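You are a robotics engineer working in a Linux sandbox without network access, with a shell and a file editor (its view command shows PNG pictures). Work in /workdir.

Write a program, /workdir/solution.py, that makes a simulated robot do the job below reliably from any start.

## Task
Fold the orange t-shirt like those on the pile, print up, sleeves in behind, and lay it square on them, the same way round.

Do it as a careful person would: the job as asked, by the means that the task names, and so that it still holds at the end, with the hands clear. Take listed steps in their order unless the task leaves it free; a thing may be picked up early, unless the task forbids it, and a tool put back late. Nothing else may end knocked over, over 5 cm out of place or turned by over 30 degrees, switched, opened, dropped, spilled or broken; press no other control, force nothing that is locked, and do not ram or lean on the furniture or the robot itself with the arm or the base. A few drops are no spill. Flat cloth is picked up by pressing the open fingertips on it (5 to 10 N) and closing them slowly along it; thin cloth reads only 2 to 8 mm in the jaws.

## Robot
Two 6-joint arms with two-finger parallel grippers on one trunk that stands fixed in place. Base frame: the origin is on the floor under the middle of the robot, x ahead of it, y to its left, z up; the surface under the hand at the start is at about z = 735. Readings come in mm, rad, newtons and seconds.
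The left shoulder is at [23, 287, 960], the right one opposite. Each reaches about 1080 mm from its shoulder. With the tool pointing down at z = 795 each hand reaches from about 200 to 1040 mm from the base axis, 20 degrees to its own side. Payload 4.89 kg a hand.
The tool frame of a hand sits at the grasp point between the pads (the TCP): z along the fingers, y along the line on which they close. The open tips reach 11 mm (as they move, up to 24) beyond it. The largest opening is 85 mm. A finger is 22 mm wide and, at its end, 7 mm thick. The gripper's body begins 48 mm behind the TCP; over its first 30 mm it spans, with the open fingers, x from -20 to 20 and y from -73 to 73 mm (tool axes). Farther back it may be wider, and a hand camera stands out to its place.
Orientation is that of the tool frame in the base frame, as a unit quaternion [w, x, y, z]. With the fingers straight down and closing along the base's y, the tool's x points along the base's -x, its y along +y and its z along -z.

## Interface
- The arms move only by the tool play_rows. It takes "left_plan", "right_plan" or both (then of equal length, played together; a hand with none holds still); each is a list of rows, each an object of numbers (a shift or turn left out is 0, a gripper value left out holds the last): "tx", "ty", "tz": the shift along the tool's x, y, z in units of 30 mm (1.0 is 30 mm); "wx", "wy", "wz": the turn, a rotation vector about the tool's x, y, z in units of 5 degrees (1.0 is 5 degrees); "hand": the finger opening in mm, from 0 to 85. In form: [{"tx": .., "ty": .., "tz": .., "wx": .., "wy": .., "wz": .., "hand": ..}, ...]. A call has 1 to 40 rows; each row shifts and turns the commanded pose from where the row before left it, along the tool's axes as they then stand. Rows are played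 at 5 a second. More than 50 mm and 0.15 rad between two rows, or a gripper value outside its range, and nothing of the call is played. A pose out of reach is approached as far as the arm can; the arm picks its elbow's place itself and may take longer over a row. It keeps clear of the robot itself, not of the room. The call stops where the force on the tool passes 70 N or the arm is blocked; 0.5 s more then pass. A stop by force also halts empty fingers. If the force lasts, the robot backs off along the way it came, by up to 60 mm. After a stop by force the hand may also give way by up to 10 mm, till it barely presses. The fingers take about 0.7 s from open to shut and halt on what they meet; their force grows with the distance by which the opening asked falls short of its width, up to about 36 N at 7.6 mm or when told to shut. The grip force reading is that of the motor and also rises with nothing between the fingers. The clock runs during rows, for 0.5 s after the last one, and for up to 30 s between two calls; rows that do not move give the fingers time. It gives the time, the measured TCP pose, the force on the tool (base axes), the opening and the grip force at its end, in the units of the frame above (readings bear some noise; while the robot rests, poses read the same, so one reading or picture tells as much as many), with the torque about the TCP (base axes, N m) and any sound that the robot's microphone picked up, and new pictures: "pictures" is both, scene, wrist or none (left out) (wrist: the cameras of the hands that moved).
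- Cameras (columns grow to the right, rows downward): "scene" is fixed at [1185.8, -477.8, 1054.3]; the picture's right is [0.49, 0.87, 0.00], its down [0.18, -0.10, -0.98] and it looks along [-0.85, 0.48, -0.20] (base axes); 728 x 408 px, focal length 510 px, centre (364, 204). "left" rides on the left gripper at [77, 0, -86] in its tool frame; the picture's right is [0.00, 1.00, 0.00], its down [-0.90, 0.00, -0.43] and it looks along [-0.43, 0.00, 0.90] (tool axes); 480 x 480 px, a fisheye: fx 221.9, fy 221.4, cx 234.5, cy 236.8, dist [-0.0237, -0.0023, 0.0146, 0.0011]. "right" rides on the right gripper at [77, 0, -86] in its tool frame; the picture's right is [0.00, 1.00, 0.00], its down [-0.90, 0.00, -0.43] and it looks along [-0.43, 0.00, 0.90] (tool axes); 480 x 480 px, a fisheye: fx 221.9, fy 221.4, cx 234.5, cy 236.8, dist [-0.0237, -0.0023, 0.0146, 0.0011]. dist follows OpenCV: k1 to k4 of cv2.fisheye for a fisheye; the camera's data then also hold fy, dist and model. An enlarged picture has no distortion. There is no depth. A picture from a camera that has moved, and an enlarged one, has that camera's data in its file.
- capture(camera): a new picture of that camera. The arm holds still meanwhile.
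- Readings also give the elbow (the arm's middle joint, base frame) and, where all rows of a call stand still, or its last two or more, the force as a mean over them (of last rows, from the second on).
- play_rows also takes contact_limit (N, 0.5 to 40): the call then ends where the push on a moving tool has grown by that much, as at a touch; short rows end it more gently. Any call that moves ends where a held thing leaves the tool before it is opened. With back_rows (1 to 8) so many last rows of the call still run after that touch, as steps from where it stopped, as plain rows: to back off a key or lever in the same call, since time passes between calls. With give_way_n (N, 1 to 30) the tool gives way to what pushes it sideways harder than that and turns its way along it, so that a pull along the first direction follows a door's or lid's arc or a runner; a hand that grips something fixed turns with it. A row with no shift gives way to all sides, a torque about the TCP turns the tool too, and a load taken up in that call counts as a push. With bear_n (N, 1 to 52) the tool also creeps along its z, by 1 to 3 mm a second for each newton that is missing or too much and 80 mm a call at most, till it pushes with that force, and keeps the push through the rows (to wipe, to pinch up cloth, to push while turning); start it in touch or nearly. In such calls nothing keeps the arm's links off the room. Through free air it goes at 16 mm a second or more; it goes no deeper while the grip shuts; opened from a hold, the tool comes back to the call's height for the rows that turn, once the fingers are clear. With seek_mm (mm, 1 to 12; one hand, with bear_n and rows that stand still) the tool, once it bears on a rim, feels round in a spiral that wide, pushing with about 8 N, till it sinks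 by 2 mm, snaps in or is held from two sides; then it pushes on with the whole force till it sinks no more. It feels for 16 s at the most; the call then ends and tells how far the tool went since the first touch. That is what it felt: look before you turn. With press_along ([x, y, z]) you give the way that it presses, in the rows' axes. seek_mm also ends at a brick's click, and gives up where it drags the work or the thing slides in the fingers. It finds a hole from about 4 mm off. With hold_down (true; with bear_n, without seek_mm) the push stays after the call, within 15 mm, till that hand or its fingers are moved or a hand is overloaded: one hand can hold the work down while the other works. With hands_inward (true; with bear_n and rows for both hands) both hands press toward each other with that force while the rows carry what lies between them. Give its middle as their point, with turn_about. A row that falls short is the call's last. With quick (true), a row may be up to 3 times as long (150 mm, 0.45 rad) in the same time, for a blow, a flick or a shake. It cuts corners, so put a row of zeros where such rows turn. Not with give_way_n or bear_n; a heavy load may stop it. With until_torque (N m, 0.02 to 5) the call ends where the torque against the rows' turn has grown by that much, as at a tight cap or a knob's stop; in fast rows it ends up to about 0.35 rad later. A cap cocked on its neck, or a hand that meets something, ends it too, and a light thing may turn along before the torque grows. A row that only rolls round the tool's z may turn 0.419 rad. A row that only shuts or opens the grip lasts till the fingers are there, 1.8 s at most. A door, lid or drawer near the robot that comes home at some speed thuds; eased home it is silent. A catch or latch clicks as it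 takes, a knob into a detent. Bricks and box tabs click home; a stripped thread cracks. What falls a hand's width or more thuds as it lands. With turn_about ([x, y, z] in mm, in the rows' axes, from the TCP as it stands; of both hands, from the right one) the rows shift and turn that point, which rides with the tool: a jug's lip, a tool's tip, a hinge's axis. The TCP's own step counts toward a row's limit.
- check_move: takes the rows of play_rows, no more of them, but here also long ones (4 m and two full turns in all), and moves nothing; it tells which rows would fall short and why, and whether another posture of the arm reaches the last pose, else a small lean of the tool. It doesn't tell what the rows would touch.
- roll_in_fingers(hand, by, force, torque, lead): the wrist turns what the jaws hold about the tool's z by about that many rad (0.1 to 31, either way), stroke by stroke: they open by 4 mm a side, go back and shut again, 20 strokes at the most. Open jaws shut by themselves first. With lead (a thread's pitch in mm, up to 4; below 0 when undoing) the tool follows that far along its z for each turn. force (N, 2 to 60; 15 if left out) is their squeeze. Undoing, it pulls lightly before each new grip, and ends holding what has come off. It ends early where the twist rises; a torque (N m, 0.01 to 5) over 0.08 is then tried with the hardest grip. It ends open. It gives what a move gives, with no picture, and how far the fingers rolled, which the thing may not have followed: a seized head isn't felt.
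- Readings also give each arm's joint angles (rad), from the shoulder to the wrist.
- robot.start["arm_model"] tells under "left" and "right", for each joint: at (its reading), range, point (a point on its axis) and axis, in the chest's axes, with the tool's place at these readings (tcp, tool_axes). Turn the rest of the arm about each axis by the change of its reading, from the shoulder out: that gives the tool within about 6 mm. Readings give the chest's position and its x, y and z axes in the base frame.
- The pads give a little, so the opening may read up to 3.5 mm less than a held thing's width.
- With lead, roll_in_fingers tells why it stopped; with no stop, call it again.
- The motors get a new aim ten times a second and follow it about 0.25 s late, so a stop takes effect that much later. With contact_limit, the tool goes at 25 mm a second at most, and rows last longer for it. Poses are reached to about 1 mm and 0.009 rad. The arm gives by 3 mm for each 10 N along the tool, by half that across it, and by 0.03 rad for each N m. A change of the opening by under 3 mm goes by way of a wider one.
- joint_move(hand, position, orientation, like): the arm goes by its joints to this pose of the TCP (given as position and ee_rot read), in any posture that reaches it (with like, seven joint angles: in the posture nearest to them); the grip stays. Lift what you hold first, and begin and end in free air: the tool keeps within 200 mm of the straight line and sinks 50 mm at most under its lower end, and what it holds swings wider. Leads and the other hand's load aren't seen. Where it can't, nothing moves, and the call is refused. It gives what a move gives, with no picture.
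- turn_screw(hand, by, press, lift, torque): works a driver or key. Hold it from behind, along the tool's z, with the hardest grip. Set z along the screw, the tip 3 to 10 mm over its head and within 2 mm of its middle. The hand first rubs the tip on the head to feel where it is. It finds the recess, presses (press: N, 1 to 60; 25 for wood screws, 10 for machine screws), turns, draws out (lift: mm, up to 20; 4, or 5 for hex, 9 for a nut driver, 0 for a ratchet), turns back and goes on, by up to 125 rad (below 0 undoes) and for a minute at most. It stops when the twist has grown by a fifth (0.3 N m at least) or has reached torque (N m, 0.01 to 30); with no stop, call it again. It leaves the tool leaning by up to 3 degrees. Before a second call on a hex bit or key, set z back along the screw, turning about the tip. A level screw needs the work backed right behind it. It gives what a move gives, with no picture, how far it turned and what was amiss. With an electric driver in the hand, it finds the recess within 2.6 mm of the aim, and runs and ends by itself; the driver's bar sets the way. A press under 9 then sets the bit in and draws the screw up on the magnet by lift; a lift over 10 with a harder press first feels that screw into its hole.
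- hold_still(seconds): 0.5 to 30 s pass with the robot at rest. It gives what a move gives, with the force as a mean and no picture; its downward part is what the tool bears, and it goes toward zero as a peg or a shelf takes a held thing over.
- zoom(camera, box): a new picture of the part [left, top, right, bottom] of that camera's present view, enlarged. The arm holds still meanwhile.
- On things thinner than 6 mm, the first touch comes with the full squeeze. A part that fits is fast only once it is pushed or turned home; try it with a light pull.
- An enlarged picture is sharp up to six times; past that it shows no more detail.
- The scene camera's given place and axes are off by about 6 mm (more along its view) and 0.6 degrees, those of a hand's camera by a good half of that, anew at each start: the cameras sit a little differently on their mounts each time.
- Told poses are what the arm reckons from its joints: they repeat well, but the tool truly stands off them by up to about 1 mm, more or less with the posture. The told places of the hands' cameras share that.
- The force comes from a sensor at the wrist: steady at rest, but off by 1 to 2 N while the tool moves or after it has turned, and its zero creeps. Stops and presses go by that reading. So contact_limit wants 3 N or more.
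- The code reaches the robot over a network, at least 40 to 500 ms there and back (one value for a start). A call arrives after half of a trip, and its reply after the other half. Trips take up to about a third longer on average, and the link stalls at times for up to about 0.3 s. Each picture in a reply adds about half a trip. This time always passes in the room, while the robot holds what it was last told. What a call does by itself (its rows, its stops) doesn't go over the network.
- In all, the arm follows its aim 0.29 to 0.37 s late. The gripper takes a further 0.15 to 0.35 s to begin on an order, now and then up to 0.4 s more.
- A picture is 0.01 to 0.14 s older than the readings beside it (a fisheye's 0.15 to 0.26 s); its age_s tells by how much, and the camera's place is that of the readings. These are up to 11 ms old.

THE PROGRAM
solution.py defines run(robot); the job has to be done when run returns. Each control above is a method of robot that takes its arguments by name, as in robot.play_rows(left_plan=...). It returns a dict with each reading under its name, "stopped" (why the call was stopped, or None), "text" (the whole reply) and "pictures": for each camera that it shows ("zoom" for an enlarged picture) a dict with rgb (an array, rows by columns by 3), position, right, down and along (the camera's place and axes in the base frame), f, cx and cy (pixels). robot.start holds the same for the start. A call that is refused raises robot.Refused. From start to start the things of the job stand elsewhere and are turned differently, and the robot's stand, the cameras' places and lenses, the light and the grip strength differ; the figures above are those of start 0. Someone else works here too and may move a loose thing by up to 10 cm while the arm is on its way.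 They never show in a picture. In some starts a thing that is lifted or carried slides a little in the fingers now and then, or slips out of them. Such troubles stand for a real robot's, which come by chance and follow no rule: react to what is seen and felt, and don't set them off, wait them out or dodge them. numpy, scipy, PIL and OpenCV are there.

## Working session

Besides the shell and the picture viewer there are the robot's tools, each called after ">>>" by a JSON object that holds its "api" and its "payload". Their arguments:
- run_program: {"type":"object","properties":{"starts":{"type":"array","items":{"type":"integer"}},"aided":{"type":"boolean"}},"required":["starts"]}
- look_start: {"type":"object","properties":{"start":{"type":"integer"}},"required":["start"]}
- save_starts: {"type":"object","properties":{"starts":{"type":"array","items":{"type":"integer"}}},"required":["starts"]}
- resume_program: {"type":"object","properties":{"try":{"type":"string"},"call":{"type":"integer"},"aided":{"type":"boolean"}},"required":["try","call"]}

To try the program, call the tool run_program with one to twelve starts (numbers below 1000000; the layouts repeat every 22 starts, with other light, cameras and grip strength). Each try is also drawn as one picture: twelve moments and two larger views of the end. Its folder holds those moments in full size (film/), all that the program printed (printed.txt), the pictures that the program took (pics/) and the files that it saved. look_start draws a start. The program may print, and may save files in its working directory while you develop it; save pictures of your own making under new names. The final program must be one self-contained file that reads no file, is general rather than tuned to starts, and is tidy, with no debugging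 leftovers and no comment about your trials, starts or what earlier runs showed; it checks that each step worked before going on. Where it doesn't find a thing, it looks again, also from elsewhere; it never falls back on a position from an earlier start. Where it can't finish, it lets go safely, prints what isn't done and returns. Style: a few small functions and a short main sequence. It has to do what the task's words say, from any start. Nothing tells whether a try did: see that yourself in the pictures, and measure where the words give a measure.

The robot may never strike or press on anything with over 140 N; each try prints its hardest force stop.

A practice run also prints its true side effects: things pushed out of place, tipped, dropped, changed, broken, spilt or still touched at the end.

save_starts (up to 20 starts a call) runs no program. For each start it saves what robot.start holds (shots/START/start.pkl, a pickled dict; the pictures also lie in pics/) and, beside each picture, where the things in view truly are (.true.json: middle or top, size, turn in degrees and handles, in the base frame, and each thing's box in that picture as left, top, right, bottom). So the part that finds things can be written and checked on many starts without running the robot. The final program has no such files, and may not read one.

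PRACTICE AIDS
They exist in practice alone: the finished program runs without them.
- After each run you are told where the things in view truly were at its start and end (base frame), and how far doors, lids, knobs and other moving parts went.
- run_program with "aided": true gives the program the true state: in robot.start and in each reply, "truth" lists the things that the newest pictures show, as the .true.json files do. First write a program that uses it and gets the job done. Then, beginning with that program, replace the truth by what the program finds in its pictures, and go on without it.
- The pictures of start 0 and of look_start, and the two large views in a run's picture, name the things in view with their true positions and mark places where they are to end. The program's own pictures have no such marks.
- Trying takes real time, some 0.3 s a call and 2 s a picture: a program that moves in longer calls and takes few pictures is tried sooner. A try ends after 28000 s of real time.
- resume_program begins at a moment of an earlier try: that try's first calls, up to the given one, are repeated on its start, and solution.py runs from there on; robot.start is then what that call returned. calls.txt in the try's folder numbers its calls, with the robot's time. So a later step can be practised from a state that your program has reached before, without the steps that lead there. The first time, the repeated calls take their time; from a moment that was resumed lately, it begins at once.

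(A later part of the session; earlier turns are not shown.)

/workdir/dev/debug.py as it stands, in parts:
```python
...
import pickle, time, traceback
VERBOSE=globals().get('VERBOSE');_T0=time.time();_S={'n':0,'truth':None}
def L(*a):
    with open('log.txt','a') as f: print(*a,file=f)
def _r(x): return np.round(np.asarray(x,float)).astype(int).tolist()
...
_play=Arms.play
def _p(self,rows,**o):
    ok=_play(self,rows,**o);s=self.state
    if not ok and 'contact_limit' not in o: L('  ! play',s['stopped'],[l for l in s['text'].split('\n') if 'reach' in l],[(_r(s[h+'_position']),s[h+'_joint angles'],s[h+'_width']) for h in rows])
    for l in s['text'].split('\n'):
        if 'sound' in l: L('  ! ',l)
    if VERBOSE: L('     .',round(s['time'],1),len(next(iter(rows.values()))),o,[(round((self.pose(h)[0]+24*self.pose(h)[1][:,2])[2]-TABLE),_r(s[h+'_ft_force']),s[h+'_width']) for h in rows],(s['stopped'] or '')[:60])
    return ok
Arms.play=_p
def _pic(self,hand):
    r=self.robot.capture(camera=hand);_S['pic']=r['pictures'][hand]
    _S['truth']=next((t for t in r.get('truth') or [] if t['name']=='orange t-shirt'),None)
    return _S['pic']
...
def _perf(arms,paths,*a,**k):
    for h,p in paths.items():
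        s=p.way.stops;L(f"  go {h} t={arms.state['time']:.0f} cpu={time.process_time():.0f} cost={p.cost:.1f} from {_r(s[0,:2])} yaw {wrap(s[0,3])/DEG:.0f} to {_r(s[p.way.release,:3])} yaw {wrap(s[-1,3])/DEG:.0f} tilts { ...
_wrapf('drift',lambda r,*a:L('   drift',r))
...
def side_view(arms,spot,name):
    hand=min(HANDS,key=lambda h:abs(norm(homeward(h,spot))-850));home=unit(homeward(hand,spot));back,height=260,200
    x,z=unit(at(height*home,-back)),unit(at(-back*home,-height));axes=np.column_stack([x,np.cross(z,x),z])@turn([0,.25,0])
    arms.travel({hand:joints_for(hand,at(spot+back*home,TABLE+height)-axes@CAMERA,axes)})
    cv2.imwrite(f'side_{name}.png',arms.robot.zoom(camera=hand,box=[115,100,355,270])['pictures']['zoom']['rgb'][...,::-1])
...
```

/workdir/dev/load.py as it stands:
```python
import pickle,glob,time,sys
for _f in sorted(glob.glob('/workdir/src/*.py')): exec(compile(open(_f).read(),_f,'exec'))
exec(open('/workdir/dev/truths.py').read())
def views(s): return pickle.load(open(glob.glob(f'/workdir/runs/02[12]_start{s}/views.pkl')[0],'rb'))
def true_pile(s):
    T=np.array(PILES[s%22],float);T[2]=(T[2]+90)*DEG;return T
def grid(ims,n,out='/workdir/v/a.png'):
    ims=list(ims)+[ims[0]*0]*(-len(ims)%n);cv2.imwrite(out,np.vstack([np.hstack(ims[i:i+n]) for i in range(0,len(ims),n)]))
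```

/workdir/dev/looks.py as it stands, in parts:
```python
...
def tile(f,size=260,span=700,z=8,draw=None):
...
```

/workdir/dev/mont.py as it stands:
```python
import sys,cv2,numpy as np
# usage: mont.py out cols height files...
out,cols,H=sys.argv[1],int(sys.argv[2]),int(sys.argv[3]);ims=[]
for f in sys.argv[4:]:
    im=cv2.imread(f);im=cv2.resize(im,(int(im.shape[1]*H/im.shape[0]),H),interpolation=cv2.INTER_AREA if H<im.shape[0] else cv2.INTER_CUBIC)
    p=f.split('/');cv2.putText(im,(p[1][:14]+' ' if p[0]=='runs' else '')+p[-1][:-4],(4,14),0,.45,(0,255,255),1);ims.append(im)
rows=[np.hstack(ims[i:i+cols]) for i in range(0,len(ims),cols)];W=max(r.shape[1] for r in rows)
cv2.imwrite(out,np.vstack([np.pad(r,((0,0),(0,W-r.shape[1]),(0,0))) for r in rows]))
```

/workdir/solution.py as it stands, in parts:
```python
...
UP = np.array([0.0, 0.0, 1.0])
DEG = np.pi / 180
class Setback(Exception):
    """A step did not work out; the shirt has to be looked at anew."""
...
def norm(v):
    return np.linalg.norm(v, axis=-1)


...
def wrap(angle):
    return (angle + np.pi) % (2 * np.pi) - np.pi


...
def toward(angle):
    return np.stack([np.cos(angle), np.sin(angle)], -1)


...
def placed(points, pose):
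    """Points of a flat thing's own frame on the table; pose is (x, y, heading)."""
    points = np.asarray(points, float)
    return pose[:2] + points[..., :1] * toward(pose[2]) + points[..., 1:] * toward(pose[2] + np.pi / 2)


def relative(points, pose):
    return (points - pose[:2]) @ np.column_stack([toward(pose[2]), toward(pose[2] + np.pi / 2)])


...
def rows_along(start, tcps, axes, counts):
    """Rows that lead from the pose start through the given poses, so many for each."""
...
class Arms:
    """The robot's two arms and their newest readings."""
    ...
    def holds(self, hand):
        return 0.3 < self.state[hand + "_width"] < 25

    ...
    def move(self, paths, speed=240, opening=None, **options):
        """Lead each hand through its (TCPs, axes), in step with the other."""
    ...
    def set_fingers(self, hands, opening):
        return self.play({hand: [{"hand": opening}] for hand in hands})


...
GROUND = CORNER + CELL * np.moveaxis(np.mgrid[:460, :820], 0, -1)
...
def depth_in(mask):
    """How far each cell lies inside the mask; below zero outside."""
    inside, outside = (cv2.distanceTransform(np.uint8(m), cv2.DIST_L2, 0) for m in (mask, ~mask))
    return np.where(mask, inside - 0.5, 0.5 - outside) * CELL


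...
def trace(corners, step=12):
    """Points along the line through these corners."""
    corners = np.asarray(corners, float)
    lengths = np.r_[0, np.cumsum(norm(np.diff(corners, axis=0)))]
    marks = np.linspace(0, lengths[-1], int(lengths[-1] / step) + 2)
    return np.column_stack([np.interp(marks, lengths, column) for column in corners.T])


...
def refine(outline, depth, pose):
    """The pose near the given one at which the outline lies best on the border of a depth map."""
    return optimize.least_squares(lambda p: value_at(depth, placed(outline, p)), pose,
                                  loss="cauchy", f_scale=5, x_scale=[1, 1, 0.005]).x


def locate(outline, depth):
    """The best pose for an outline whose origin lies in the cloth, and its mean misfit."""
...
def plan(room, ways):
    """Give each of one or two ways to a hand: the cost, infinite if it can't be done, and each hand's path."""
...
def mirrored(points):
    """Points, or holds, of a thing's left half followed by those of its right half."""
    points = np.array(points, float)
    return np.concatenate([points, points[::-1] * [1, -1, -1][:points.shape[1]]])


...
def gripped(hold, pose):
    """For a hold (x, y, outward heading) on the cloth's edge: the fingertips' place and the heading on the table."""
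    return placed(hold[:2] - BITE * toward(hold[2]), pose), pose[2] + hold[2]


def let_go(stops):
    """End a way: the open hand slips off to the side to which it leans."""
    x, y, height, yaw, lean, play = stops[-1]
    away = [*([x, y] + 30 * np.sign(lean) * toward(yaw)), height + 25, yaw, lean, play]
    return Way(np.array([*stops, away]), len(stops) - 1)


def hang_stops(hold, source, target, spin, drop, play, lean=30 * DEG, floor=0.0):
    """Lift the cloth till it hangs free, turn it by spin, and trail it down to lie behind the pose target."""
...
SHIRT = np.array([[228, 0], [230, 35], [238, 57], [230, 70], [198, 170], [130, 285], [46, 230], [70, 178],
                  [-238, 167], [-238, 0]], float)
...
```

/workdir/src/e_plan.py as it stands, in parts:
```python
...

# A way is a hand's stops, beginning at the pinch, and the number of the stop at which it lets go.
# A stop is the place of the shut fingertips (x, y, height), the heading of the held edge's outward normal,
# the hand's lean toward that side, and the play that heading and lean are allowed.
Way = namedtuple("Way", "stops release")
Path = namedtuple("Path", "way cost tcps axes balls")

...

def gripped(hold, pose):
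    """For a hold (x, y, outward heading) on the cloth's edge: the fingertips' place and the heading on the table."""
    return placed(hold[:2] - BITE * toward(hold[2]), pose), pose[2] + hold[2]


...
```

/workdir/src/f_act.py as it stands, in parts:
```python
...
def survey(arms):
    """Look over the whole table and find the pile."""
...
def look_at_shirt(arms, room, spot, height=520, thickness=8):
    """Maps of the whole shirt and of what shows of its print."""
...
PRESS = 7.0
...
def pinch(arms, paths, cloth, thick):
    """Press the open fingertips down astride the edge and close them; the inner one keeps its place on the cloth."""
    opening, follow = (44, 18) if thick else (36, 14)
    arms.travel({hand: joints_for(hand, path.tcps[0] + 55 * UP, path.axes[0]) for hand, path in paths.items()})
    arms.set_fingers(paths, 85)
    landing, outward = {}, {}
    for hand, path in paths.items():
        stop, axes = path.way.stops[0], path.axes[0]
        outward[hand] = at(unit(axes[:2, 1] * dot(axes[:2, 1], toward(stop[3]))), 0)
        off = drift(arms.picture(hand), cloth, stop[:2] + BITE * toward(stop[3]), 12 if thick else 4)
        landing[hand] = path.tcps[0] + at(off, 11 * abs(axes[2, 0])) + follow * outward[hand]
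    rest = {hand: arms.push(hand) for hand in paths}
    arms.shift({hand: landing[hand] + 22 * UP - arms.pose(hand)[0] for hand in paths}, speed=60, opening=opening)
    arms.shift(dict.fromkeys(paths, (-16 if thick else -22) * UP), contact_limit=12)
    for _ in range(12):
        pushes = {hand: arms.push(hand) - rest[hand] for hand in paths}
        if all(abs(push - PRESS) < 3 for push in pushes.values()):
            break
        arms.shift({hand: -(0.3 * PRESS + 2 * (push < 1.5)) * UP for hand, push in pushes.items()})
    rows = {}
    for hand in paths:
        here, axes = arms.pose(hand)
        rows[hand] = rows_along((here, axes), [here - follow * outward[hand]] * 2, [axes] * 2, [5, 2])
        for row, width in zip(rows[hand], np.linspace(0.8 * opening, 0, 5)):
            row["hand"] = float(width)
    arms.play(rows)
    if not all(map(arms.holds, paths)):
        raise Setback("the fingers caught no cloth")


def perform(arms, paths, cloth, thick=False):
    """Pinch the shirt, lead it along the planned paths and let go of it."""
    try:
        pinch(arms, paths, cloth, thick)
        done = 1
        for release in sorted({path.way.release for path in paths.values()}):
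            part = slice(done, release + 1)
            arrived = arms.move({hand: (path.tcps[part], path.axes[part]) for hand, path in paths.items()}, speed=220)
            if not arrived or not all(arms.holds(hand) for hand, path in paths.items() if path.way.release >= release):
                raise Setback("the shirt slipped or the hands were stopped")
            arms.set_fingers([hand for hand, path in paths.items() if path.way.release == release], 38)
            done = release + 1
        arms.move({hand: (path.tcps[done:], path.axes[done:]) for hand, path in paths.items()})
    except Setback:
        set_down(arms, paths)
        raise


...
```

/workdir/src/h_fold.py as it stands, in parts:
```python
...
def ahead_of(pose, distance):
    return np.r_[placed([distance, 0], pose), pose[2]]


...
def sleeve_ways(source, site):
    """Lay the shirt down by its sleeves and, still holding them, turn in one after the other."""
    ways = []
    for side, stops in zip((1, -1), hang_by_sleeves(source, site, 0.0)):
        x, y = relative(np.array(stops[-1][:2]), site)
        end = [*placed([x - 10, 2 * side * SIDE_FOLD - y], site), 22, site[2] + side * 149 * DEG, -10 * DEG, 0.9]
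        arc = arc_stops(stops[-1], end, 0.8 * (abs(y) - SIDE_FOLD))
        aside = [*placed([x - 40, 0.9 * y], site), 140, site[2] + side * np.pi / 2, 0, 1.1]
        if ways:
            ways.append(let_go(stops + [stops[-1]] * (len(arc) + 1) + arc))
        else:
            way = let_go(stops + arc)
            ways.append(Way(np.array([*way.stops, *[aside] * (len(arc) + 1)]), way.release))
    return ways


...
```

```bash
cd /workdir && D=runs/$(ls runs|tail -1); cut -c1-200 $D/log.txt | grep -A14 "go right" | cut -c1-150; grep -h -B1 -A0 "^\[pinched" runs/01[3-9]_start42/log.txt runs/023_start42/log.txt | grep "^{" | cut -c1-160; grep -h "^{" runs/01[3-9]_start42/log.txt | wc -l; grep -l bear_n runs/*/solution.py
```

```text
  go right t=121 cpu=4 cost=0.2 from [809, -149] yaw -77 to [947, -75, 16] yaw -100 tilts [0, 0, 0, 0, 0, 15, 30, 30, 30]
     . 128.8 25 {} [(56, [-2, -1, -1], 84.8), (54, [0, 0, 1], 85.1)] 
     . 129.7 1 {} [(55, [-1, -1, -2], 84.8), (54, [0, 0, 0], 85.1)] 
   drift [2 6]
   drift [ 0 -2]
     . 131.5 4 {} [(22, [-1, 0, -1], 36.4), (22, [0, 0, 0], 36.7)] 
     . 133.0 1 {'contact_limit': 12} [(2, [-2, 0, 6], 36.7), (1, [0, -1, 2], 36.7)] 
     . 133.9 1 {} [(2, [-2, 0, 8], 37.3), (1, [0, -1, 5], 36.7)] 
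     . 135.8 1 {} [(2, [-2, 1, 14], 29.2), (1, [-2, 0, 10], 37.3)] 
     . 136.7 1 {} [(1, [-1, -3, 15], 38.0), (0, [-3, 0, 13], 37.6)] 
     . 137.8 1 {} [(-1, [-1, -5, 15], 38.9), (0, [-3, 1, 15], 38.0)] 
     . 138.6 1 {} [(-1, [-2, -3, 21], 37.6), (0, [-4, 2, 18], 38.3)] 
     . 139.5 1 {} [(-1, [-4, -1, 25], 38.3), (0, [-4, 4, 21], 39.2)] 
     . 140.4 1 {} [(-2, [-5, -1, 29], 38.9), (-1, [-4, 3, 23], 39.2)] 
     . 141.9 1 {} [(-2, [-5, 1, 32], 39.2), (-2, [-3, -1, 27], 38.9)] 
{'left': 5.0, 'right': 7.5} [np.float64(760.1), np.float64(759.9)]
{'left': 9.2, 'right': 5.8999999999999995} [np.float64(760.2), np.float64(760.1)]
{'left': 5.0} [np.float64(761.2)]
{'left': 7.1000000000000005} [np.float64(759.8)]
{'left': 6.699999999999999} [np.float64(762.3)]
{'left': 6.3} [np.float64(759.8)]
{'left': 9.9, 'right': 6.5} [np.float64(762.1), np.float64(761.0)]
{'left': 8.1, 'right': 7.2} [np.float64(762.4), np.float64(762.2)]
{'right': 5.3999999999999995} [np.float64(760.5)]
{'left': 4.2} [np.float64(760.9)]
{'right': 4.5} [np.float64(760.0)]
18
runs/004_start1/solution.py
runs/004_start20/solution.py
runs/004_start23/solution.py
runs/004_start4/solution.py
runs/010_start42/solution.py
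```

```bash
cd /workdir && python3 - <<'E'
s=open('src/f_act.py').read()
s=s.replace("-(0.3 * PRESS + 2 * (push < 1.5)) * UP","0.4 * (push - PRESS) * UP")
s=s.replace('''        rows[hand] = rows_along((here, axes), [here - follow * outward[hand]] * 2, [axes] * 2, [5, 2])
''','''        shut = here - follow * outward[hand]
        rows[hand] = rows_along((here, axes), [shut, shut, shut + 10 * UP], [axes] * 3, [5, 3, 1])
''')
open('src/f_act.py','w').write(s)
E
cat > dev/e.py <<'E'
def run(robot):
    arms = Arms(robot)
    room = survey(arms)
    cloth, ink = look_at_shirt(arms, room, np.array([660.,25]), 480, 4)
    pose, m = locate(trace(mirrored(SHIRT)), depth_in(cloth)); L(pose, m)
    ways=[]
    for side,hold in zip((1,-1),mirrored([[209,135,18*DEG]])):
        spot,yaw=gripped(hold,pose)
        S=lambda x,y,h,a,lean=0:[*placed([x,side*y],pose),h,pose[2]+side*a*DEG,lean*DEG,.8]
        ways.append(let_go([[*spot,0,yaw,0,.3],S(100,125,130,18),S(-50,125,330,18),S(-200,125,500,18),S(-230,115,500,65),S(-250,95,500,115),S(-250,85,500,160),S(-250,85,450,160),S(-30,85,230,160,-15),S(160,85,45,160,-25),S(190,85,22,160,-25)]))
    c,paths=plan(room,ways)
    perform(arms,paths,cloth)
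    look_at_shirt(arms, room, pose[:2],420)
    side_view(arms,pose[:2],'a')
E
cat src/*.py dev/e.py dev/debug.py > solution.py
cat > dev/last.py <<'E'
import sys;_a=sys.argv;__name__='x';exec(open('/workdir/dev/looks.py').read())
ims=[]
for D in sorted(glob.glob('/workdir/runs/*'))[-int(_a[1]):]:
    print(''.join(l[:230] for l in open(D+'/log.txt') if not l.startswith(('   drift','pile'))))
    ims+=[tile(f,400,560,12) for f in sorted(glob.glob(D+'/look*.pkl'))[1:]]+[cv2.resize(cv2.imread(f),(565,400)) for f in sorted(glob.glob(D+'/side*.png'))]
rows=[[]]
for im in ims:
    if sum(i.shape[1] for i in rows[-1])+im.shape[1]>2000: rows.append([])
    rows[-1].append(im)
rows=[np.hstack(r) for r in rows];W=max(r.shape[1] for r in rows)
cv2.imwrite('/workdir/v/a.png',np.vstack([np.pad(r,((0,0),(0,W-r.shape[1]),(0,0))) for r in rows]))
E
```

```text
(no output)
```

>>> {"api": "resume_program", "payload": {"try": "013_start42", "call": 36, "aided": true}}

```text
start 42: the program ran to its end; ended at 162 s after 39 calls; force stops 0; side effects: cs leaflet was pushed out of place; picture: runs/026_start42/film.png
truly, at the start (base frame, mm): orange t-shirt middle [478.0, 19.0, 765.0], its own corners (two of the hem, then the upper outer ends) [[409.0, 61.0, 737.0], [458.0, -6.0, 740.0], [441.0, -60.0, 736.0], [450.0, 120.0, 736.0]], the middle of its top edge [565.0, -33.0, 744.0], 18% lying open; leaflet middle [738.0, 530.0, 868.0], turned -90.0 degrees; folded orange t-shirt middle [504.0, -329.0, 766.0], turned -63.0 degrees; walnut front plate middle [545.0, 470.0, 745.0], turned -88.0 degrees; folded orange t-shirt middle [511.0, -320.0, 745.0], turned -65.0 degrees; copper dome tweeter middle [415.0, 450.0, 744.0], turned -90.0 degrees; felt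 damper middle [415.0, 510.0, 755.0], turned -90.0 degrees; birch driver board middle [545.0, 630.0, 743.0], turned -92.0 degrees
truly, at the end (base frame, mm): orange t-shirt middle [757.0, 37.0, 744.0], its own corners (two of the hem, then the upper outer ends) [[514.0, -101.0, 740.0], [522.0, 96.0, 748.0], [838.0, 51.0, 740.0], [864.0, -87.0, 744.0]], the middle of its top edge [950.0, 49.0, 750.0], 58% lying open; folded orange t-shirt middle [504.0, -328.0, 766.0], turned -63.0 degrees; folded orange t-shirt middle [511.0, -320.0, 745.0], turned -65.0 degrees
```

```bash
cd /workdir && python3 dev/last.py 1
```

```text
look0114 real=493 area=180 ink=0 ([[429, -124, 737], [424, 196, 737], [779, 243, 736], [806, -244, 743], [895, 25, 737]], 0.95, 755.0)
[656.03202907  29.70532243   6.28636459] 5.444697
  go left t=115 cpu=3 cost=1.0 from [839, 157] yaw 18 to [846, 115, 22] yaw 160 tilts [15, 15, 15, 15, 15, 15, 15, 0, 15, 10, 10, 5]
  go right t=115 cpu=3 cost=1.1 from [840, -96] yaw -18 to [846, -55, 22] yaw -160 tilts [0, 0, 0, 0, 0, 15, 28, 40, 54, 56, 53, 53]
   pinched [('left', 2.4, 22.1, 11), ('right', 3.6, 7.9, 5)]
look0155 real=646 area=107 ink=0 ([[514, -101, 740], [522, 96, 748], [838, 51, 740], [864, -87, 744], [950, 49, 750]], 0.58, 773.0)
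end real=650
```

View /workdir/v/a.png

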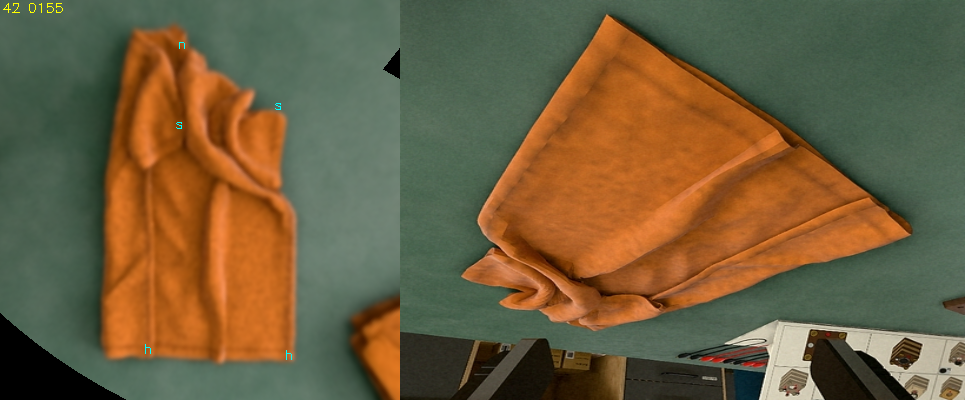

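```bash
cd /workdir && ls runs/026_start42/film; tail -14 runs/026_start42/calls.txt | tr '\n' ';'; python3 dev/mont.py v/a.png 3 360 $(ls runs/026_start42/film/* | tail -6)
```

```text
00_0s.png
01_15s.png
02_27s.png
03_45s.png
04_59s.png
05_72s.png
06_83s.png
07_94s.png
08_107s.png
09_131s.png
10_151s.png
11_162s.png
62 127.7 s play_rows;63 130.9 s play_rows;64 139.5 s play_rows;65 143.0 s play_rows;66 144.5 s play_rows;67 145.5 s play_rows;68 151.4 s play_rows;69 152.9 s play_rows;70 152.9 s capture;71 154.6 s play_rows;72 155.4 s play_rows;73 155.5 s capture;74 161.7 s play_rows;75 161.8 s zoom;
```

View /workdir/v/a.png

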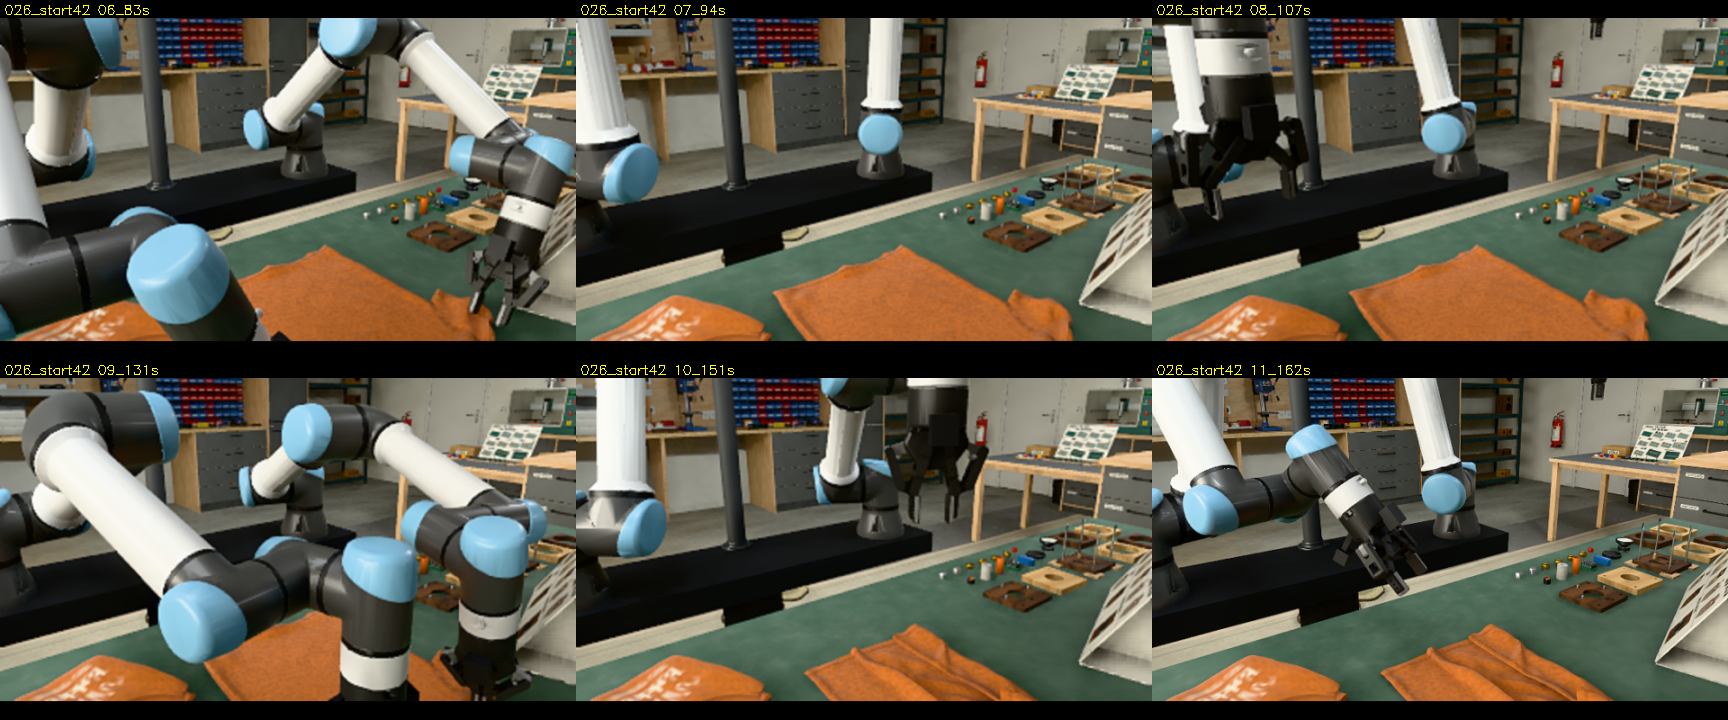

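```bash
cd /workdir && python3 - <<'E'
s=open('dev/debug.py').read()
s=s.replace("    ok=_play(self,rows,**o);","    if PICS and any(self.holds(h) or 30<self.state[h+'_width']<40 and self.pose(h)[0][2]>765 for h in rows): o['pictures']=PICS\n    ok=_play(self,rows,**o);")
s=s.replace("VERBOSE=globals","PICS=globals().get('PICS');VERBOSE=globals")
s=s.replace("def _pic(",'''_move=Arms.move
def _m(self,paths,**k):
    ok=_move(self,paths,**k)
    for h,(t,a) in paths.items():
        if ok and norm(self.pose(h)[0]-t[-1])>7: L('   off',h,self.state['time'],_r(self.pose(h)[0]-t[-1]))
    return ok
Arms.move=_m
def _pic(''')
open('dev/debug.py','w').write(s)
E
sed -i "1i PICS='both'" dev/e.py; cat src/*.py dev/e.py dev/debug.py > solution.py
```

```text
(no output)
```

>>> {"api": "resume_program", "payload": {"try": "013_start42", "call": 36, "aided": true}}

```text
start 42: the program ran to its end; ended at 160 s after 36 calls; force stops 0; side effects: cs leaflet was pushed out of place; picture: runs/027_start42/film.png
truly, at the start (base frame, mm): orange t-shirt middle [478.0, 19.0, 765.0], its own corners (two of the hem, then the upper outer ends) [[409.0, 61.0, 737.0], [458.0, -6.0, 740.0], [441.0, -60.0, 736.0], [450.0, 120.0, 736.0]], the middle of its top edge [565.0, -33.0, 744.0], 18% lying open; leaflet middle [738.0, 530.0, 868.0], turned -90.0 degrees; folded orange t-shirt middle [504.0, -329.0, 766.0], turned -63.0 degrees; walnut front plate middle [545.0, 470.0, 745.0], turned -88.0 degrees; folded orange t-shirt middle [511.0, -320.0, 745.0], turned -65.0 degrees; copper dome tweeter middle [415.0, 450.0, 744.0], turned -90.0 degrees; felt damper middle [415.0, 510.0, 755.0], turned -90.0 degrees; birch driver board middle [545.0, 630.0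, 743.0], turned -92.0 degrees
truly, at the end (base frame, mm): orange t-shirt middle [696.0, 26.0, 745.0], its own corners (two of the hem, then the upper outer ends) [[460.0, -55.0, 744.0], [445.0, 43.0, 750.0], [750.0, 71.0, 758.0], [859.0, -71.0, 740.0]], the middle of its top edge [909.0, 31.0, 737.0], 49% lying open; folded orange t-shirt middle [504.0, -328.0, 766.0], turned -63.0 degrees; folded orange t-shirt middle [511.0, -320.0, 745.0], turned -65.0 degrees
```

```bash
cd /workdir && python3 dev/last.py 1; cp v/a.png v/b.png; D=runs/$(ls runs|tail -1); ls $D/pics/*.png | tail -24 | xargs -n1 basename | tr '\n' ' '; python3 dev/mont.py v/a.png 6 280 $(ls $D/pics/*.png | tail -18 | head -15) v/b.png
```

```text
look0114 real=29 area=180 ink=0 ([[429, -124, 737], [424, 196, 737], [779, 243, 736], [806, -244, 743], [895, 25, 737]], 0.95, 755.0)
[ 6.56209823e+02  2.96841963e+01 -3.09590541e-04] 5.3643928
  go left t=115 cpu=3 cost=0.9 from [840, 156] yaw 18 to [846, 115, 22] yaw 160 tilts [0, 0, 0, 0, 0, 0, 0, 0, 15, 10, 10, 5]
  go right t=115 cpu=3 cost=1.1 from [839, -97] yaw -18 to [846, -55, 22] yaw -160 tilts [0, 15, 15, 15, 15, 28, 40, 40, 54, 56, 53, 53]
   pinched [('left', 2.4, 23.7, 9), ('right', 2.8, 24.0, 4)]
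look0153 real=151 area=90 ink=0 ([[460, -55, 744], [445, 43, 750], [750, 71, 758], [859, -71, 740], [909, 31, 737]], 0.49, 784.0)
end real=155

078_right.png 080_left.png 080_right.png 080_scene.png 084_left.png 084_right.png 084_scene.png 085_left.png 085_right.png 085_scene.png 086_left.png 086_right.png 086_scene.png 087_left.png 087_right.png 087_scene.png 088_left.png 088_right.png 088_scene.png 089_left.png 089_right.png 089_scene.png 090_left.png 092_zoom.png 
```

View /workdir/v/a.png

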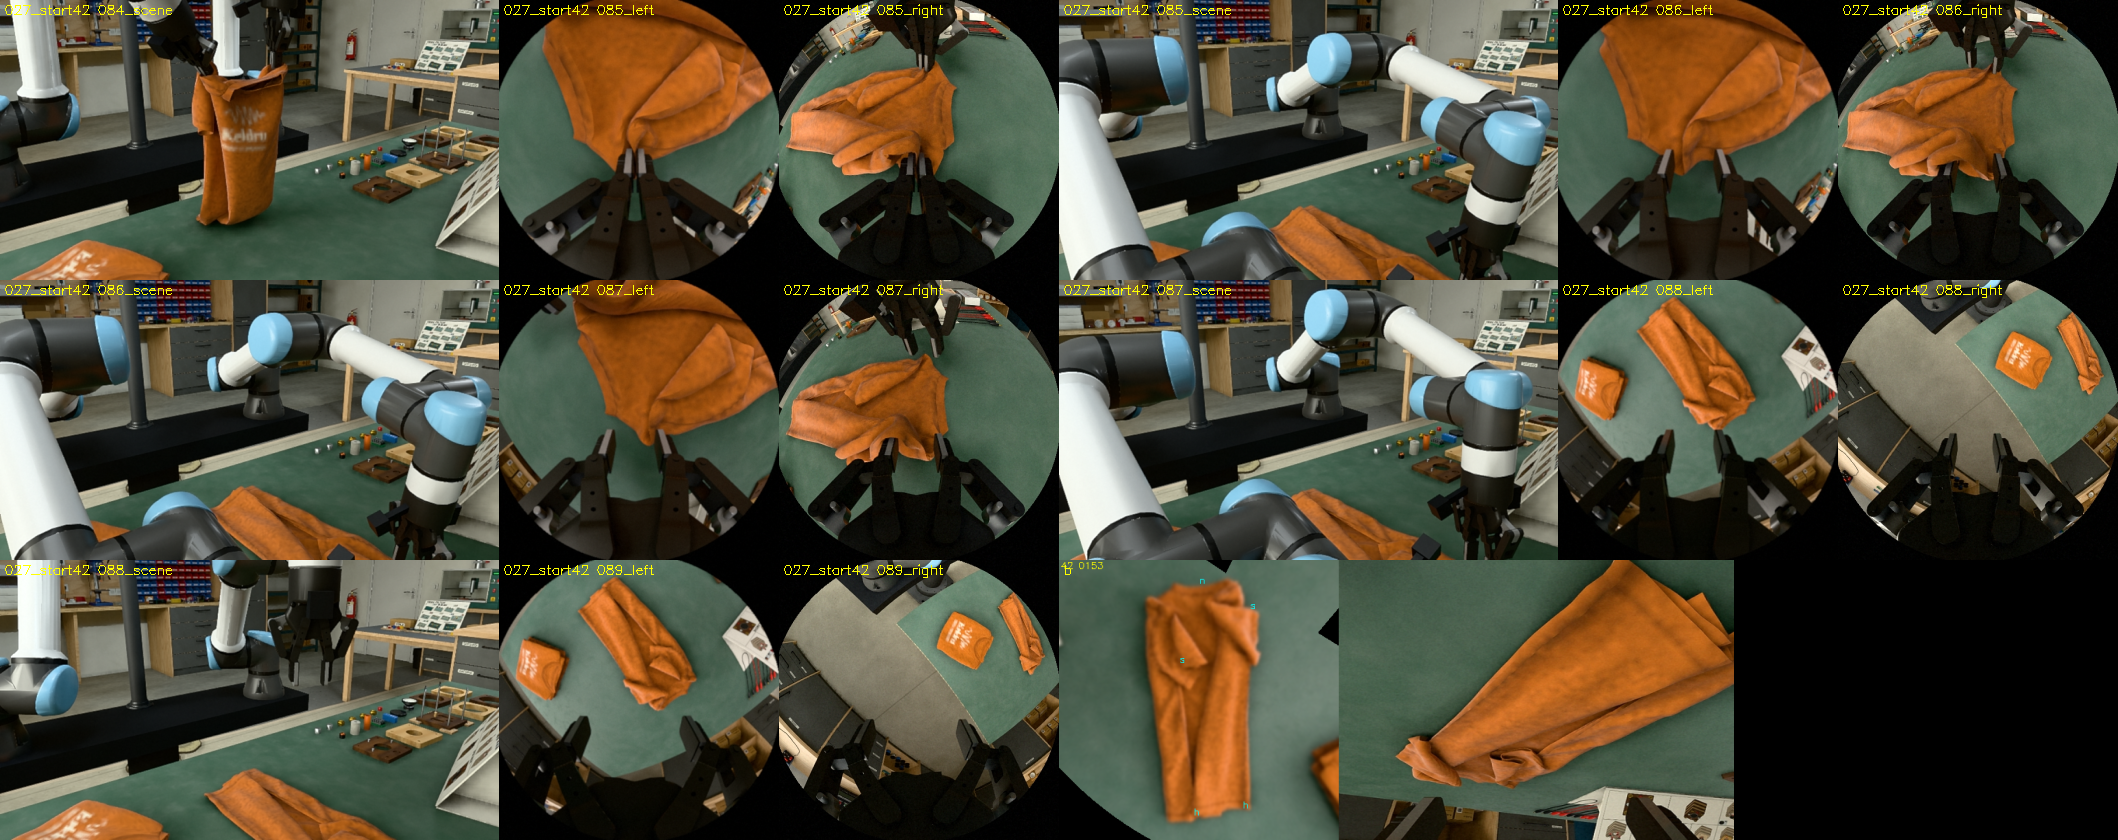

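```bash
cd /workdir && cat > dev/x.py <<'E'
def shoulder_holds(cloth, site):
    pts = relative(GROUND[cloth], site)
    band = pts[(pts[:,0]>150)&(pts[:,0]<190),1]
    lo,hi=np.percentile(band,[1,99]); L('band',lo,hi)
    return np.array([[pts[abs(pts[:,1]-y)<10,0].max()-4,y,0] for y in (hi-24,lo+24)])
def widths(cloth,site):
    pts = relative(GROUND[cloth], site);a,b=pts[:,0].min(),pts[:,0].max()
    L('len',_r([a,b]),'widths',[_r(np.percentile(pts[abs(pts[:,0]-x)<5,1],[0,100])) for x in np.linspace(a+25,b-35,6)])
E
cat > dev/e.py <<'E'
PICS='scene'
def run(robot):
    arms = Arms(robot)
    room = survey(arms)
    cloth, ink = look_at_shirt(arms, room, np.array([660.,25]), 480, 4)
    pose, m = locate(trace(mirrored(SHIRT)), depth_in(cloth)); L(pose, m)
    site=np.array([580.,15,0])
    c,paths=plan(room,sleeve_ways(pose,site))
    perform(arms,paths,cloth)
    cloth,_=look_at_shirt(arms, room, site[:2],450);widths(cloth,site)
    holds=shoulder_holds(cloth,site)-[230,0,0];top=ahead_of(site,230)
    c,paths=plan(room,[let_go(hang_stops(h,top,top,0,440,.7)) for h in holds])
    perform(arms,paths,cloth,True)
    cloth,_=look_at_shirt(arms, room, site[:2],450);widths(cloth,site)
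    side_view(arms,site[:2],'a')
E
python3 - <<'E'
s=open('src/h_fold.py').read()
s=s.replace("site[2] + side * 149 * DEG","stops[-1][3] + side * 118 * DEG").replace("140, site[2] + side * np.pi / 2, 0","140, stops[-1][3] + side, 0")
open('src/h_fold.py','w').write(s)
E
cat src/*.py dev/x.py dev/e.py dev/debug.py > solution.py
```

```text
(no output)
```

>>> {"api": "resume_program", "payload": {"try": "013_start42", "call": 36, "aided": true}}

```text
start 42: the program ran to its end; ended at 200 s after 53 calls; force stops 0; side effects: cs leaflet was pushed out of place; picture: runs/028_start42/film.png
truly, at the start (base frame, mm): orange t-shirt middle [478.0, 19.0, 765.0], its own corners (two of the hem, then the upper outer ends) [[409.0, 61.0, 737.0], [458.0, -6.0, 740.0], [441.0, -60.0, 736.0], [450.0, 120.0, 736.0]], the middle of its top edge [565.0, -33.0, 744.0], 18% lying open; leaflet middle [738.0, 530.0, 868.0], turned -90.0 degrees; folded orange t-shirt middle [504.0, -329.0, 766.0], turned -63.0 degrees; walnut front plate middle [545.0, 470.0, 745.0], turned -88.0 degrees; folded orange t-shirt middle [511.0, -320.0, 745.0], turned -65.0 degrees; copper dome tweeter middle [415.0, 450.0, 744.0], turned -90.0 degrees; felt damper middle [415.0, 510.0, 755.0], turned -90.0 degrees; birch driver board middle [545.0, 630.0, 743.0], turned -92.0 degrees
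truly, at the end (base frame, mm): orange t-shirt middle [586.0, 25.0, 743.0], its own corners (two of the hem, then the upper outer ends) [[341.0, 11.0, 743.0], [338.0, 182.0, 746.0], [642.0, 49.0, 758.0], [668.0, -63.0, 759.0]], the middle of its top edge [790.0, 9.0, 739.0], 56% lying open; folded orange t-shirt middle [504.0, -328.0, 766.0], turned -63.0 degrees; folded orange t-shirt middle [511.0, -320.0, 745.0], turned -65.0 degrees
```

```bash
cd /workdir && D=runs/$(ls runs|tail -1); i=0; for f in $(ls $D/pics/*scene.png | tail -7 | head -2); do i=$((i+1)); cp $f $D/side_s$i.png; done; python3 dev/last.py 1
```

```text
look0114 real=24 area=180 ink=0 ([[429, -124, 737], [424, 196, 737], [779, 243, 736], [806, -244, 743], [895, 25, 737]], 0.95, 755.0)
[656.16093847  30.06706043   6.28321192] 5.3903556
  go left t=115 cpu=3 cost=0.9 from [799, 241] yaw 31 to [713, 40, 22] yaw 88 tilts [28, 28, 28, 15, 15, 15, 15, 15, 15, 15, 15, 15, 16, 16, 17, 18, 18, 15, 15, 15, 15, 15, 15, 15]
  go right t=115 cpu=3 cost=0.4 from [799, -181] yaw -31 to [713, -10, 22] yaw -149 tilts [0, 0, 0, 0, 15, 15, 15, 15, 15, 15, 15, 15, 15, 15, 15, 15, 15, 15, 15, 16, 16, 17, 18, 18]
   pinched [('left', 2.4, 24.0, 13), ('right', 3.2, 23.8, 7)]
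look0158 real=129 area=110 ink=0 ([[350, -105, 751], [378, 192, 744], [675, 40, 761], [672, 2, 766], [792, 1, 737]], 0.6, 784.0)
len [-242, 235] widths [[-140, 172], [-135, 168], [-128, 138], [-118, 100], [-105, 103], [-35, 95]]
band -92.49999999999999 97.50000000000001
  go left t=158 cpu=4 cost=0.9 from [774, 89] yaw 0 to [774, 89, 16] yaw 0 tilts [0, 0, 0, 0, 0, 0, 0, 15, 15, 15, 15]
  go right t=158 cpu=4 cost=1.1 from [739, -53] yaw 0 to [739, -53, 16] yaw 0 tilts [28, 28, 40, 40, 40, 40, 40, 42, 48, 48, 48]
   pinched [('left', 3.2, 24.0, 8), ('right', 2.8, 24.0, 17)]
look0193 real=229 area=105 ink=0 ([[341, 11, 743], [338, 182, 746], [642, 49, 758], [668, -63, 759], [790, 9, 739]], 0.56, 781.0)
len [-260, 208] widths [[-88, 172], [-93, 152], [-95, 138], [-95, 128], [-92, 118], [-105, 105]]
end real=235
```

View /workdir/v/a.png

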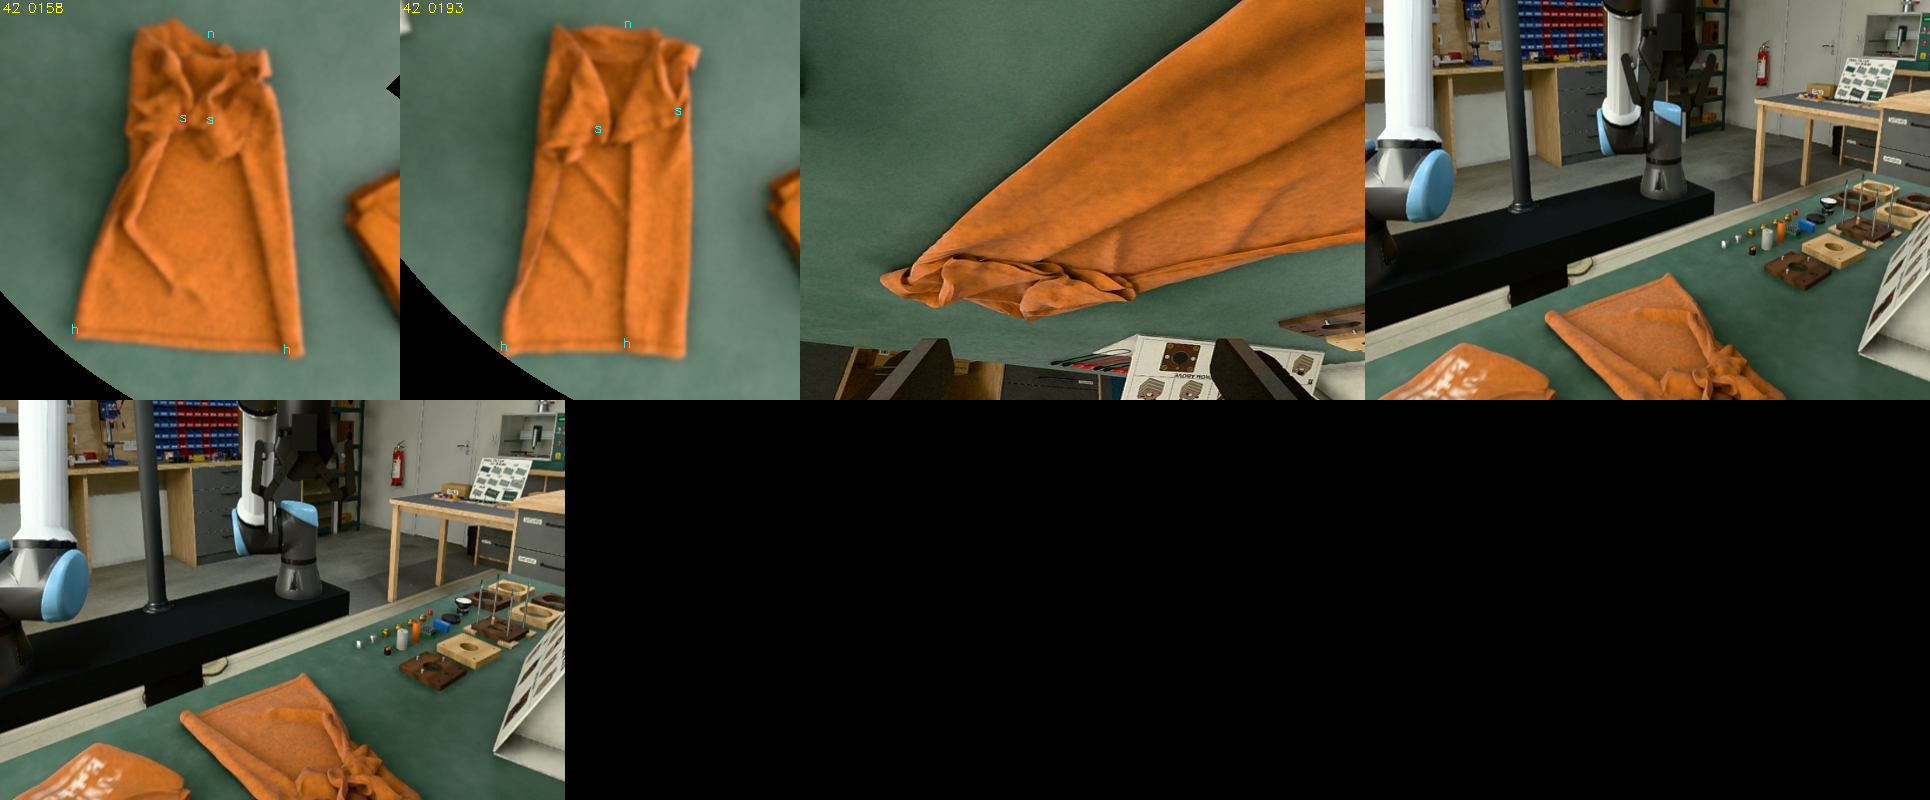

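```bash
cd /workdir && python3 - <<'E'
s=open('src/e_plan.py').read()
i=s.index('def gripped(')
s=s[:i]+'''# The hands ride on a frame whose x points away from the cloth; a hold is the fingertips' (x, y, heading) in it.
# A course tells, step by step, the frame's pose, height and slope, and the hands' lean and play.

def ahead_of(pose, distance, turned=0.0):
    return np.r_[placed([distance, 0], pose), pose[2] + turned]


def along(pose, steps, sense=1):
    """A course from steps of (distance ahead, height, slope, lean, play), with the angles in degrees.

    With a sense of -1 it runs the other way and leaves the cloth on its other face.
    """
    return [(ahead_of(pose, sense * distance), height, (90 + sense * (slope - 90)) * DEG, sense * lean * DEG, play * DEG)
            for distance, height, slope, lean, play in steps]


def lifted(source, course, play=20):
    """Put before a course the pinch at the pose source, and a lift and turn that bring the cloth there hanging."""
    goal, height, slope, _, loose = course[0]
    distance = norm(goal[:2] - source[:2]) + 1
    risen = source + min(0.4, 0.4 * height / distance) * (goal - source) * [1, 1, 0]
    count = int(max(abs(goal[2] - source[2]) / 0.6, distance / 220)) + 1
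    return [(source, 0, 0, 0, play * DEG), ((source + risen) / 2, 0.28 * height, 0.8 * slope, 0, 0.7 * loose),
            (risen, 0.65 * height, slope, 0, loose),
            *((pose, height + 35, slope, 0, loose) for pose in np.linspace(risen, goal, count + 1)[1:]), *course]


def ways_for(holds, course):
    """Each hand's stops on a course; at the last, the open hand has slipped off to the side to which it leans."""
    ways = []
    for x, y, yaw in holds:
        stops = np.array([[*placed([x * np.cos(slope), y], pose), height + x * np.sin(slope), pose[2] + yaw, lean, play]
                          for pose, height, slope, lean, play in course])
        ways.append(np.vstack([stops, stops[-1] + np.r_[30 * np.sign(stops[-1, 4]) * toward(stops[-1, 3]), 25, 0, 0, 0]]))
    return ways


'''
s=s.replace('''# A way is a hand's stops, beginning at the pinch, and the number of the stop at which it lets go.
''','''# A way is a hand's stops, from the pinch to where it has let go.
''').replace('Way = namedtuple("Way", "stops release")\n','').replace("way.stops","way")
open('src/e_plan.py','w').write(s)
s=open('src/f_act.py').read()
i=s.index('        done = 1');j=s.index('    except Setback:\n        set_down')
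s=s[:i]+'''        arrived = arms.move({hand: (path.tcps[1:-1], path.axes[1:-1]) for hand, path in paths.items()}, speed=speed)
        if not arrived or not all(map(arms.holds, paths)):
            raise Setback("the shirt slipped or the hands were stopped")
        arms.set_fingers(paths, 38)
        arms.move({hand: (path.tcps[-1:], path.axes[-1:]) for hand, path in paths.items()})
'''+s[j:]
s=s.replace("way.stops","way").replace("cloth, thick=False):","cloth, thick=False, speed=220):")
open('src/f_act.py','w').write(s)
s=open('dev/debug.py').read()
s=s.replace("p.way.stops","p.way").replace("p.way.release","-2")
open('dev/debug.py','w').write(s)
E
mv src/g_unfold.py dev/g_old.py; cat > src/h_fold.py <<'E'
# ---------------------------------------------------------------- folding

# The flat shirt's left half, from the neck round to the middle of the hem; x points to the collar.
SHIRT = np.array([[228, 0], [230, 35], [238, 57], [230, 70], [198, 170], [130, 285], [46, 230], [70, 178],
                  [-238, 167], [-238, 0]], float)
SEAM = 140.0
CREASE = 110.0


def side_frame(pose, side):
    """The frame on one side of the shirt, and the holds in it on the cuff and by the hem."""
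    frame = np.r_[placed([0, side * SEAM], pose), pose[2] + side * np.pi / 2]
    return frame, np.array([[100, -108 * side, 15 * DEG * side], [0, 216 * side, 0]])


E
cat > dev/e.py <<'E'
PICS='scene'
def run(robot):
    arms = Arms(robot)
    room = survey(arms)
    cloth, ink = look_at_shirt(arms, room, np.array([660.,25]), 480, 4)
    pose, m = locate(trace(mirrored(SHIRT)), depth_in(cloth)); L(pose, m);pose[2]=wrap(pose[2])
    site=np.array([720.,20,np.pi/2])
    src,holds=side_frame(pose,-1);f,_=side_frame(site,-1);c=CREASE-SEAM
    OVER=[(c-15,32,125,-15,35),(2*c+4,26,160,-30,35),(2*c,18,180,-35,30)]
    course=lifted(src,along(f,[(-440,440,90,0,55),(-210,215,90,0,50),(c+12,40,75,0,40)]+OVER))
    k,paths=plan(room,ways_for(holds,course))
    perform(arms,paths,cloth)
    cloth,_=look_at_shirt(arms, room, site[:2]-[70,0],450);widths(cloth,site)
    pose=refine(trace(np.r_[[[230,-70]],SHIRT,[[-238,-70]]]),depth_in(cloth),site);L(pose)
    f,holds=side_frame(pose,1)
    k,paths=plan(room,ways_for(holds,along(f,[(0,0,0,0,20),(-4,18,35,0,35),(c+12,34,80,0,35)]+OVER)))
    perform(arms,paths,cloth)
    cloth,_=look_at_shirt(arms, room, site[:2],450);widths(cloth,site)
    side_view(arms,site[:2],'a')
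E
cat src/*.py dev/x.py dev/e.py dev/debug.py > solution.py
```

```text
(no output)
```

>>> {"api": "resume_program", "payload": {"try": "013_start42", "call": 36, "aided": true}}

```text
start 42: the program ran to its end; ended at 153 s after 32 calls; force stops 0; side effects: cs leaflet was pushed out of place; picture: runs/029_start42/film.png
truly, at the start (base frame, mm): orange t-shirt middle [478.0, 19.0, 765.0], its own corners (two of the hem, then the upper outer ends) [[409.0, 61.0, 737.0], [458.0, -6.0, 740.0], [441.0, -60.0, 736.0], [450.0, 120.0, 736.0]], the middle of its top edge [565.0, -33.0, 744.0], 18% lying open; leaflet middle [738.0, 530.0, 868.0], turned -90.0 degrees; folded orange t-shirt middle [504.0, -329.0, 766.0], turned -63.0 degrees; walnut front plate middle [545.0, 470.0, 745.0], turned -88.0 degrees; folded orange t-shirt middle [511.0, -320.0, 745.0], turned -65.0 degrees; copper dome tweeter middle [415.0, 450.0, 744.0], turned -90.0 degrees; felt damper middle [415.0, 510.0, 755.0], turned -90.0 degrees; birch driver board middle [545.0, 630.0, 743.0], turned -92.0 degrees
truly, at the end (base frame, mm): orange t-shirt middle [667.0, 17.0, 745.0], its own corners (two of the hem, then the upper outer ends) [[787.0, -216.0, 753.0], [523.0, -190.0, 752.0], [429.0, 105.0, 736.0], [702.0, 170.0, 756.0]], the middle of its top edge [657.0, 146.0, 737.0], 63% lying open
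```

```bash
cd /workdir && D=runs/$(ls runs|tail -1); i=0; for f in $(ls $D/pics/*scene.png | sed -n '3,4p'); do i=$((i+1)); cp $f $D/side_s$i.png; done; python3 dev/last.py 1
```

```text
look0114 real=34 area=180 ink=0 ([[429, -124, 737], [424, 196, 737], [779, 243, 736], [806, -244, 743], [895, 25, 737]], 0.95, 755.0)
[6.56150475e+02 2.97089233e+01 7.15163779e-04] 5.4137454
  go left t=115 cpu=3 cost=0.7 from [764, -210] yaw -105 to [700, 128, 18] yaw -15 tilts [15, 15, 15, 21, 15, 15, 15, 15, 21, 21, 33, 38, 38]
  go right t=115 cpu=3 cost=0.4 from [440, -110] yaw -90 to [800, -196, 18] yaw 0 tilts [0, 0, 0, 0, 0, 0, 0, 0, 0, 15, 30, 35, 35]
   pinched [('left', 2.4, 23.8, 13), ('right', 3.2, 23.5, 10)]
look0153 real=175 area=117 ink=0 ([[787, -216, 753], [523, -190, 752], [429, 105, 736], [702, 170, 756], [657, 146, 737]], 0.63, 776.0)
len [-240, 170] widths [[-93, 200], [-95, 197], [-93, 192], [-80, 198], [-65, 300], [-77, 265]]
[699.10771814  13.53417471   1.67871261]
Traceback (most recent call last):
  File "solution.py", line 777, in run
    try: _run(robot)
         ~~~~^^^^^^^
  File "solution.py", line 714, in run
    perform(arms,paths,cloth)
    ~~~~~~~^^^^^^^^^^^^^^^^^^
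  File "solution.py", line 727, in g
    if before: before(*a,**k)
               ~~~~~~^^^^^^^^
  File "solution.py", line 763, in _perf
    for h,p in paths.items():
               ^^^^^^^^^^^
AttributeError: 'NoneType' object has no attribute 'items'

end real=175
```

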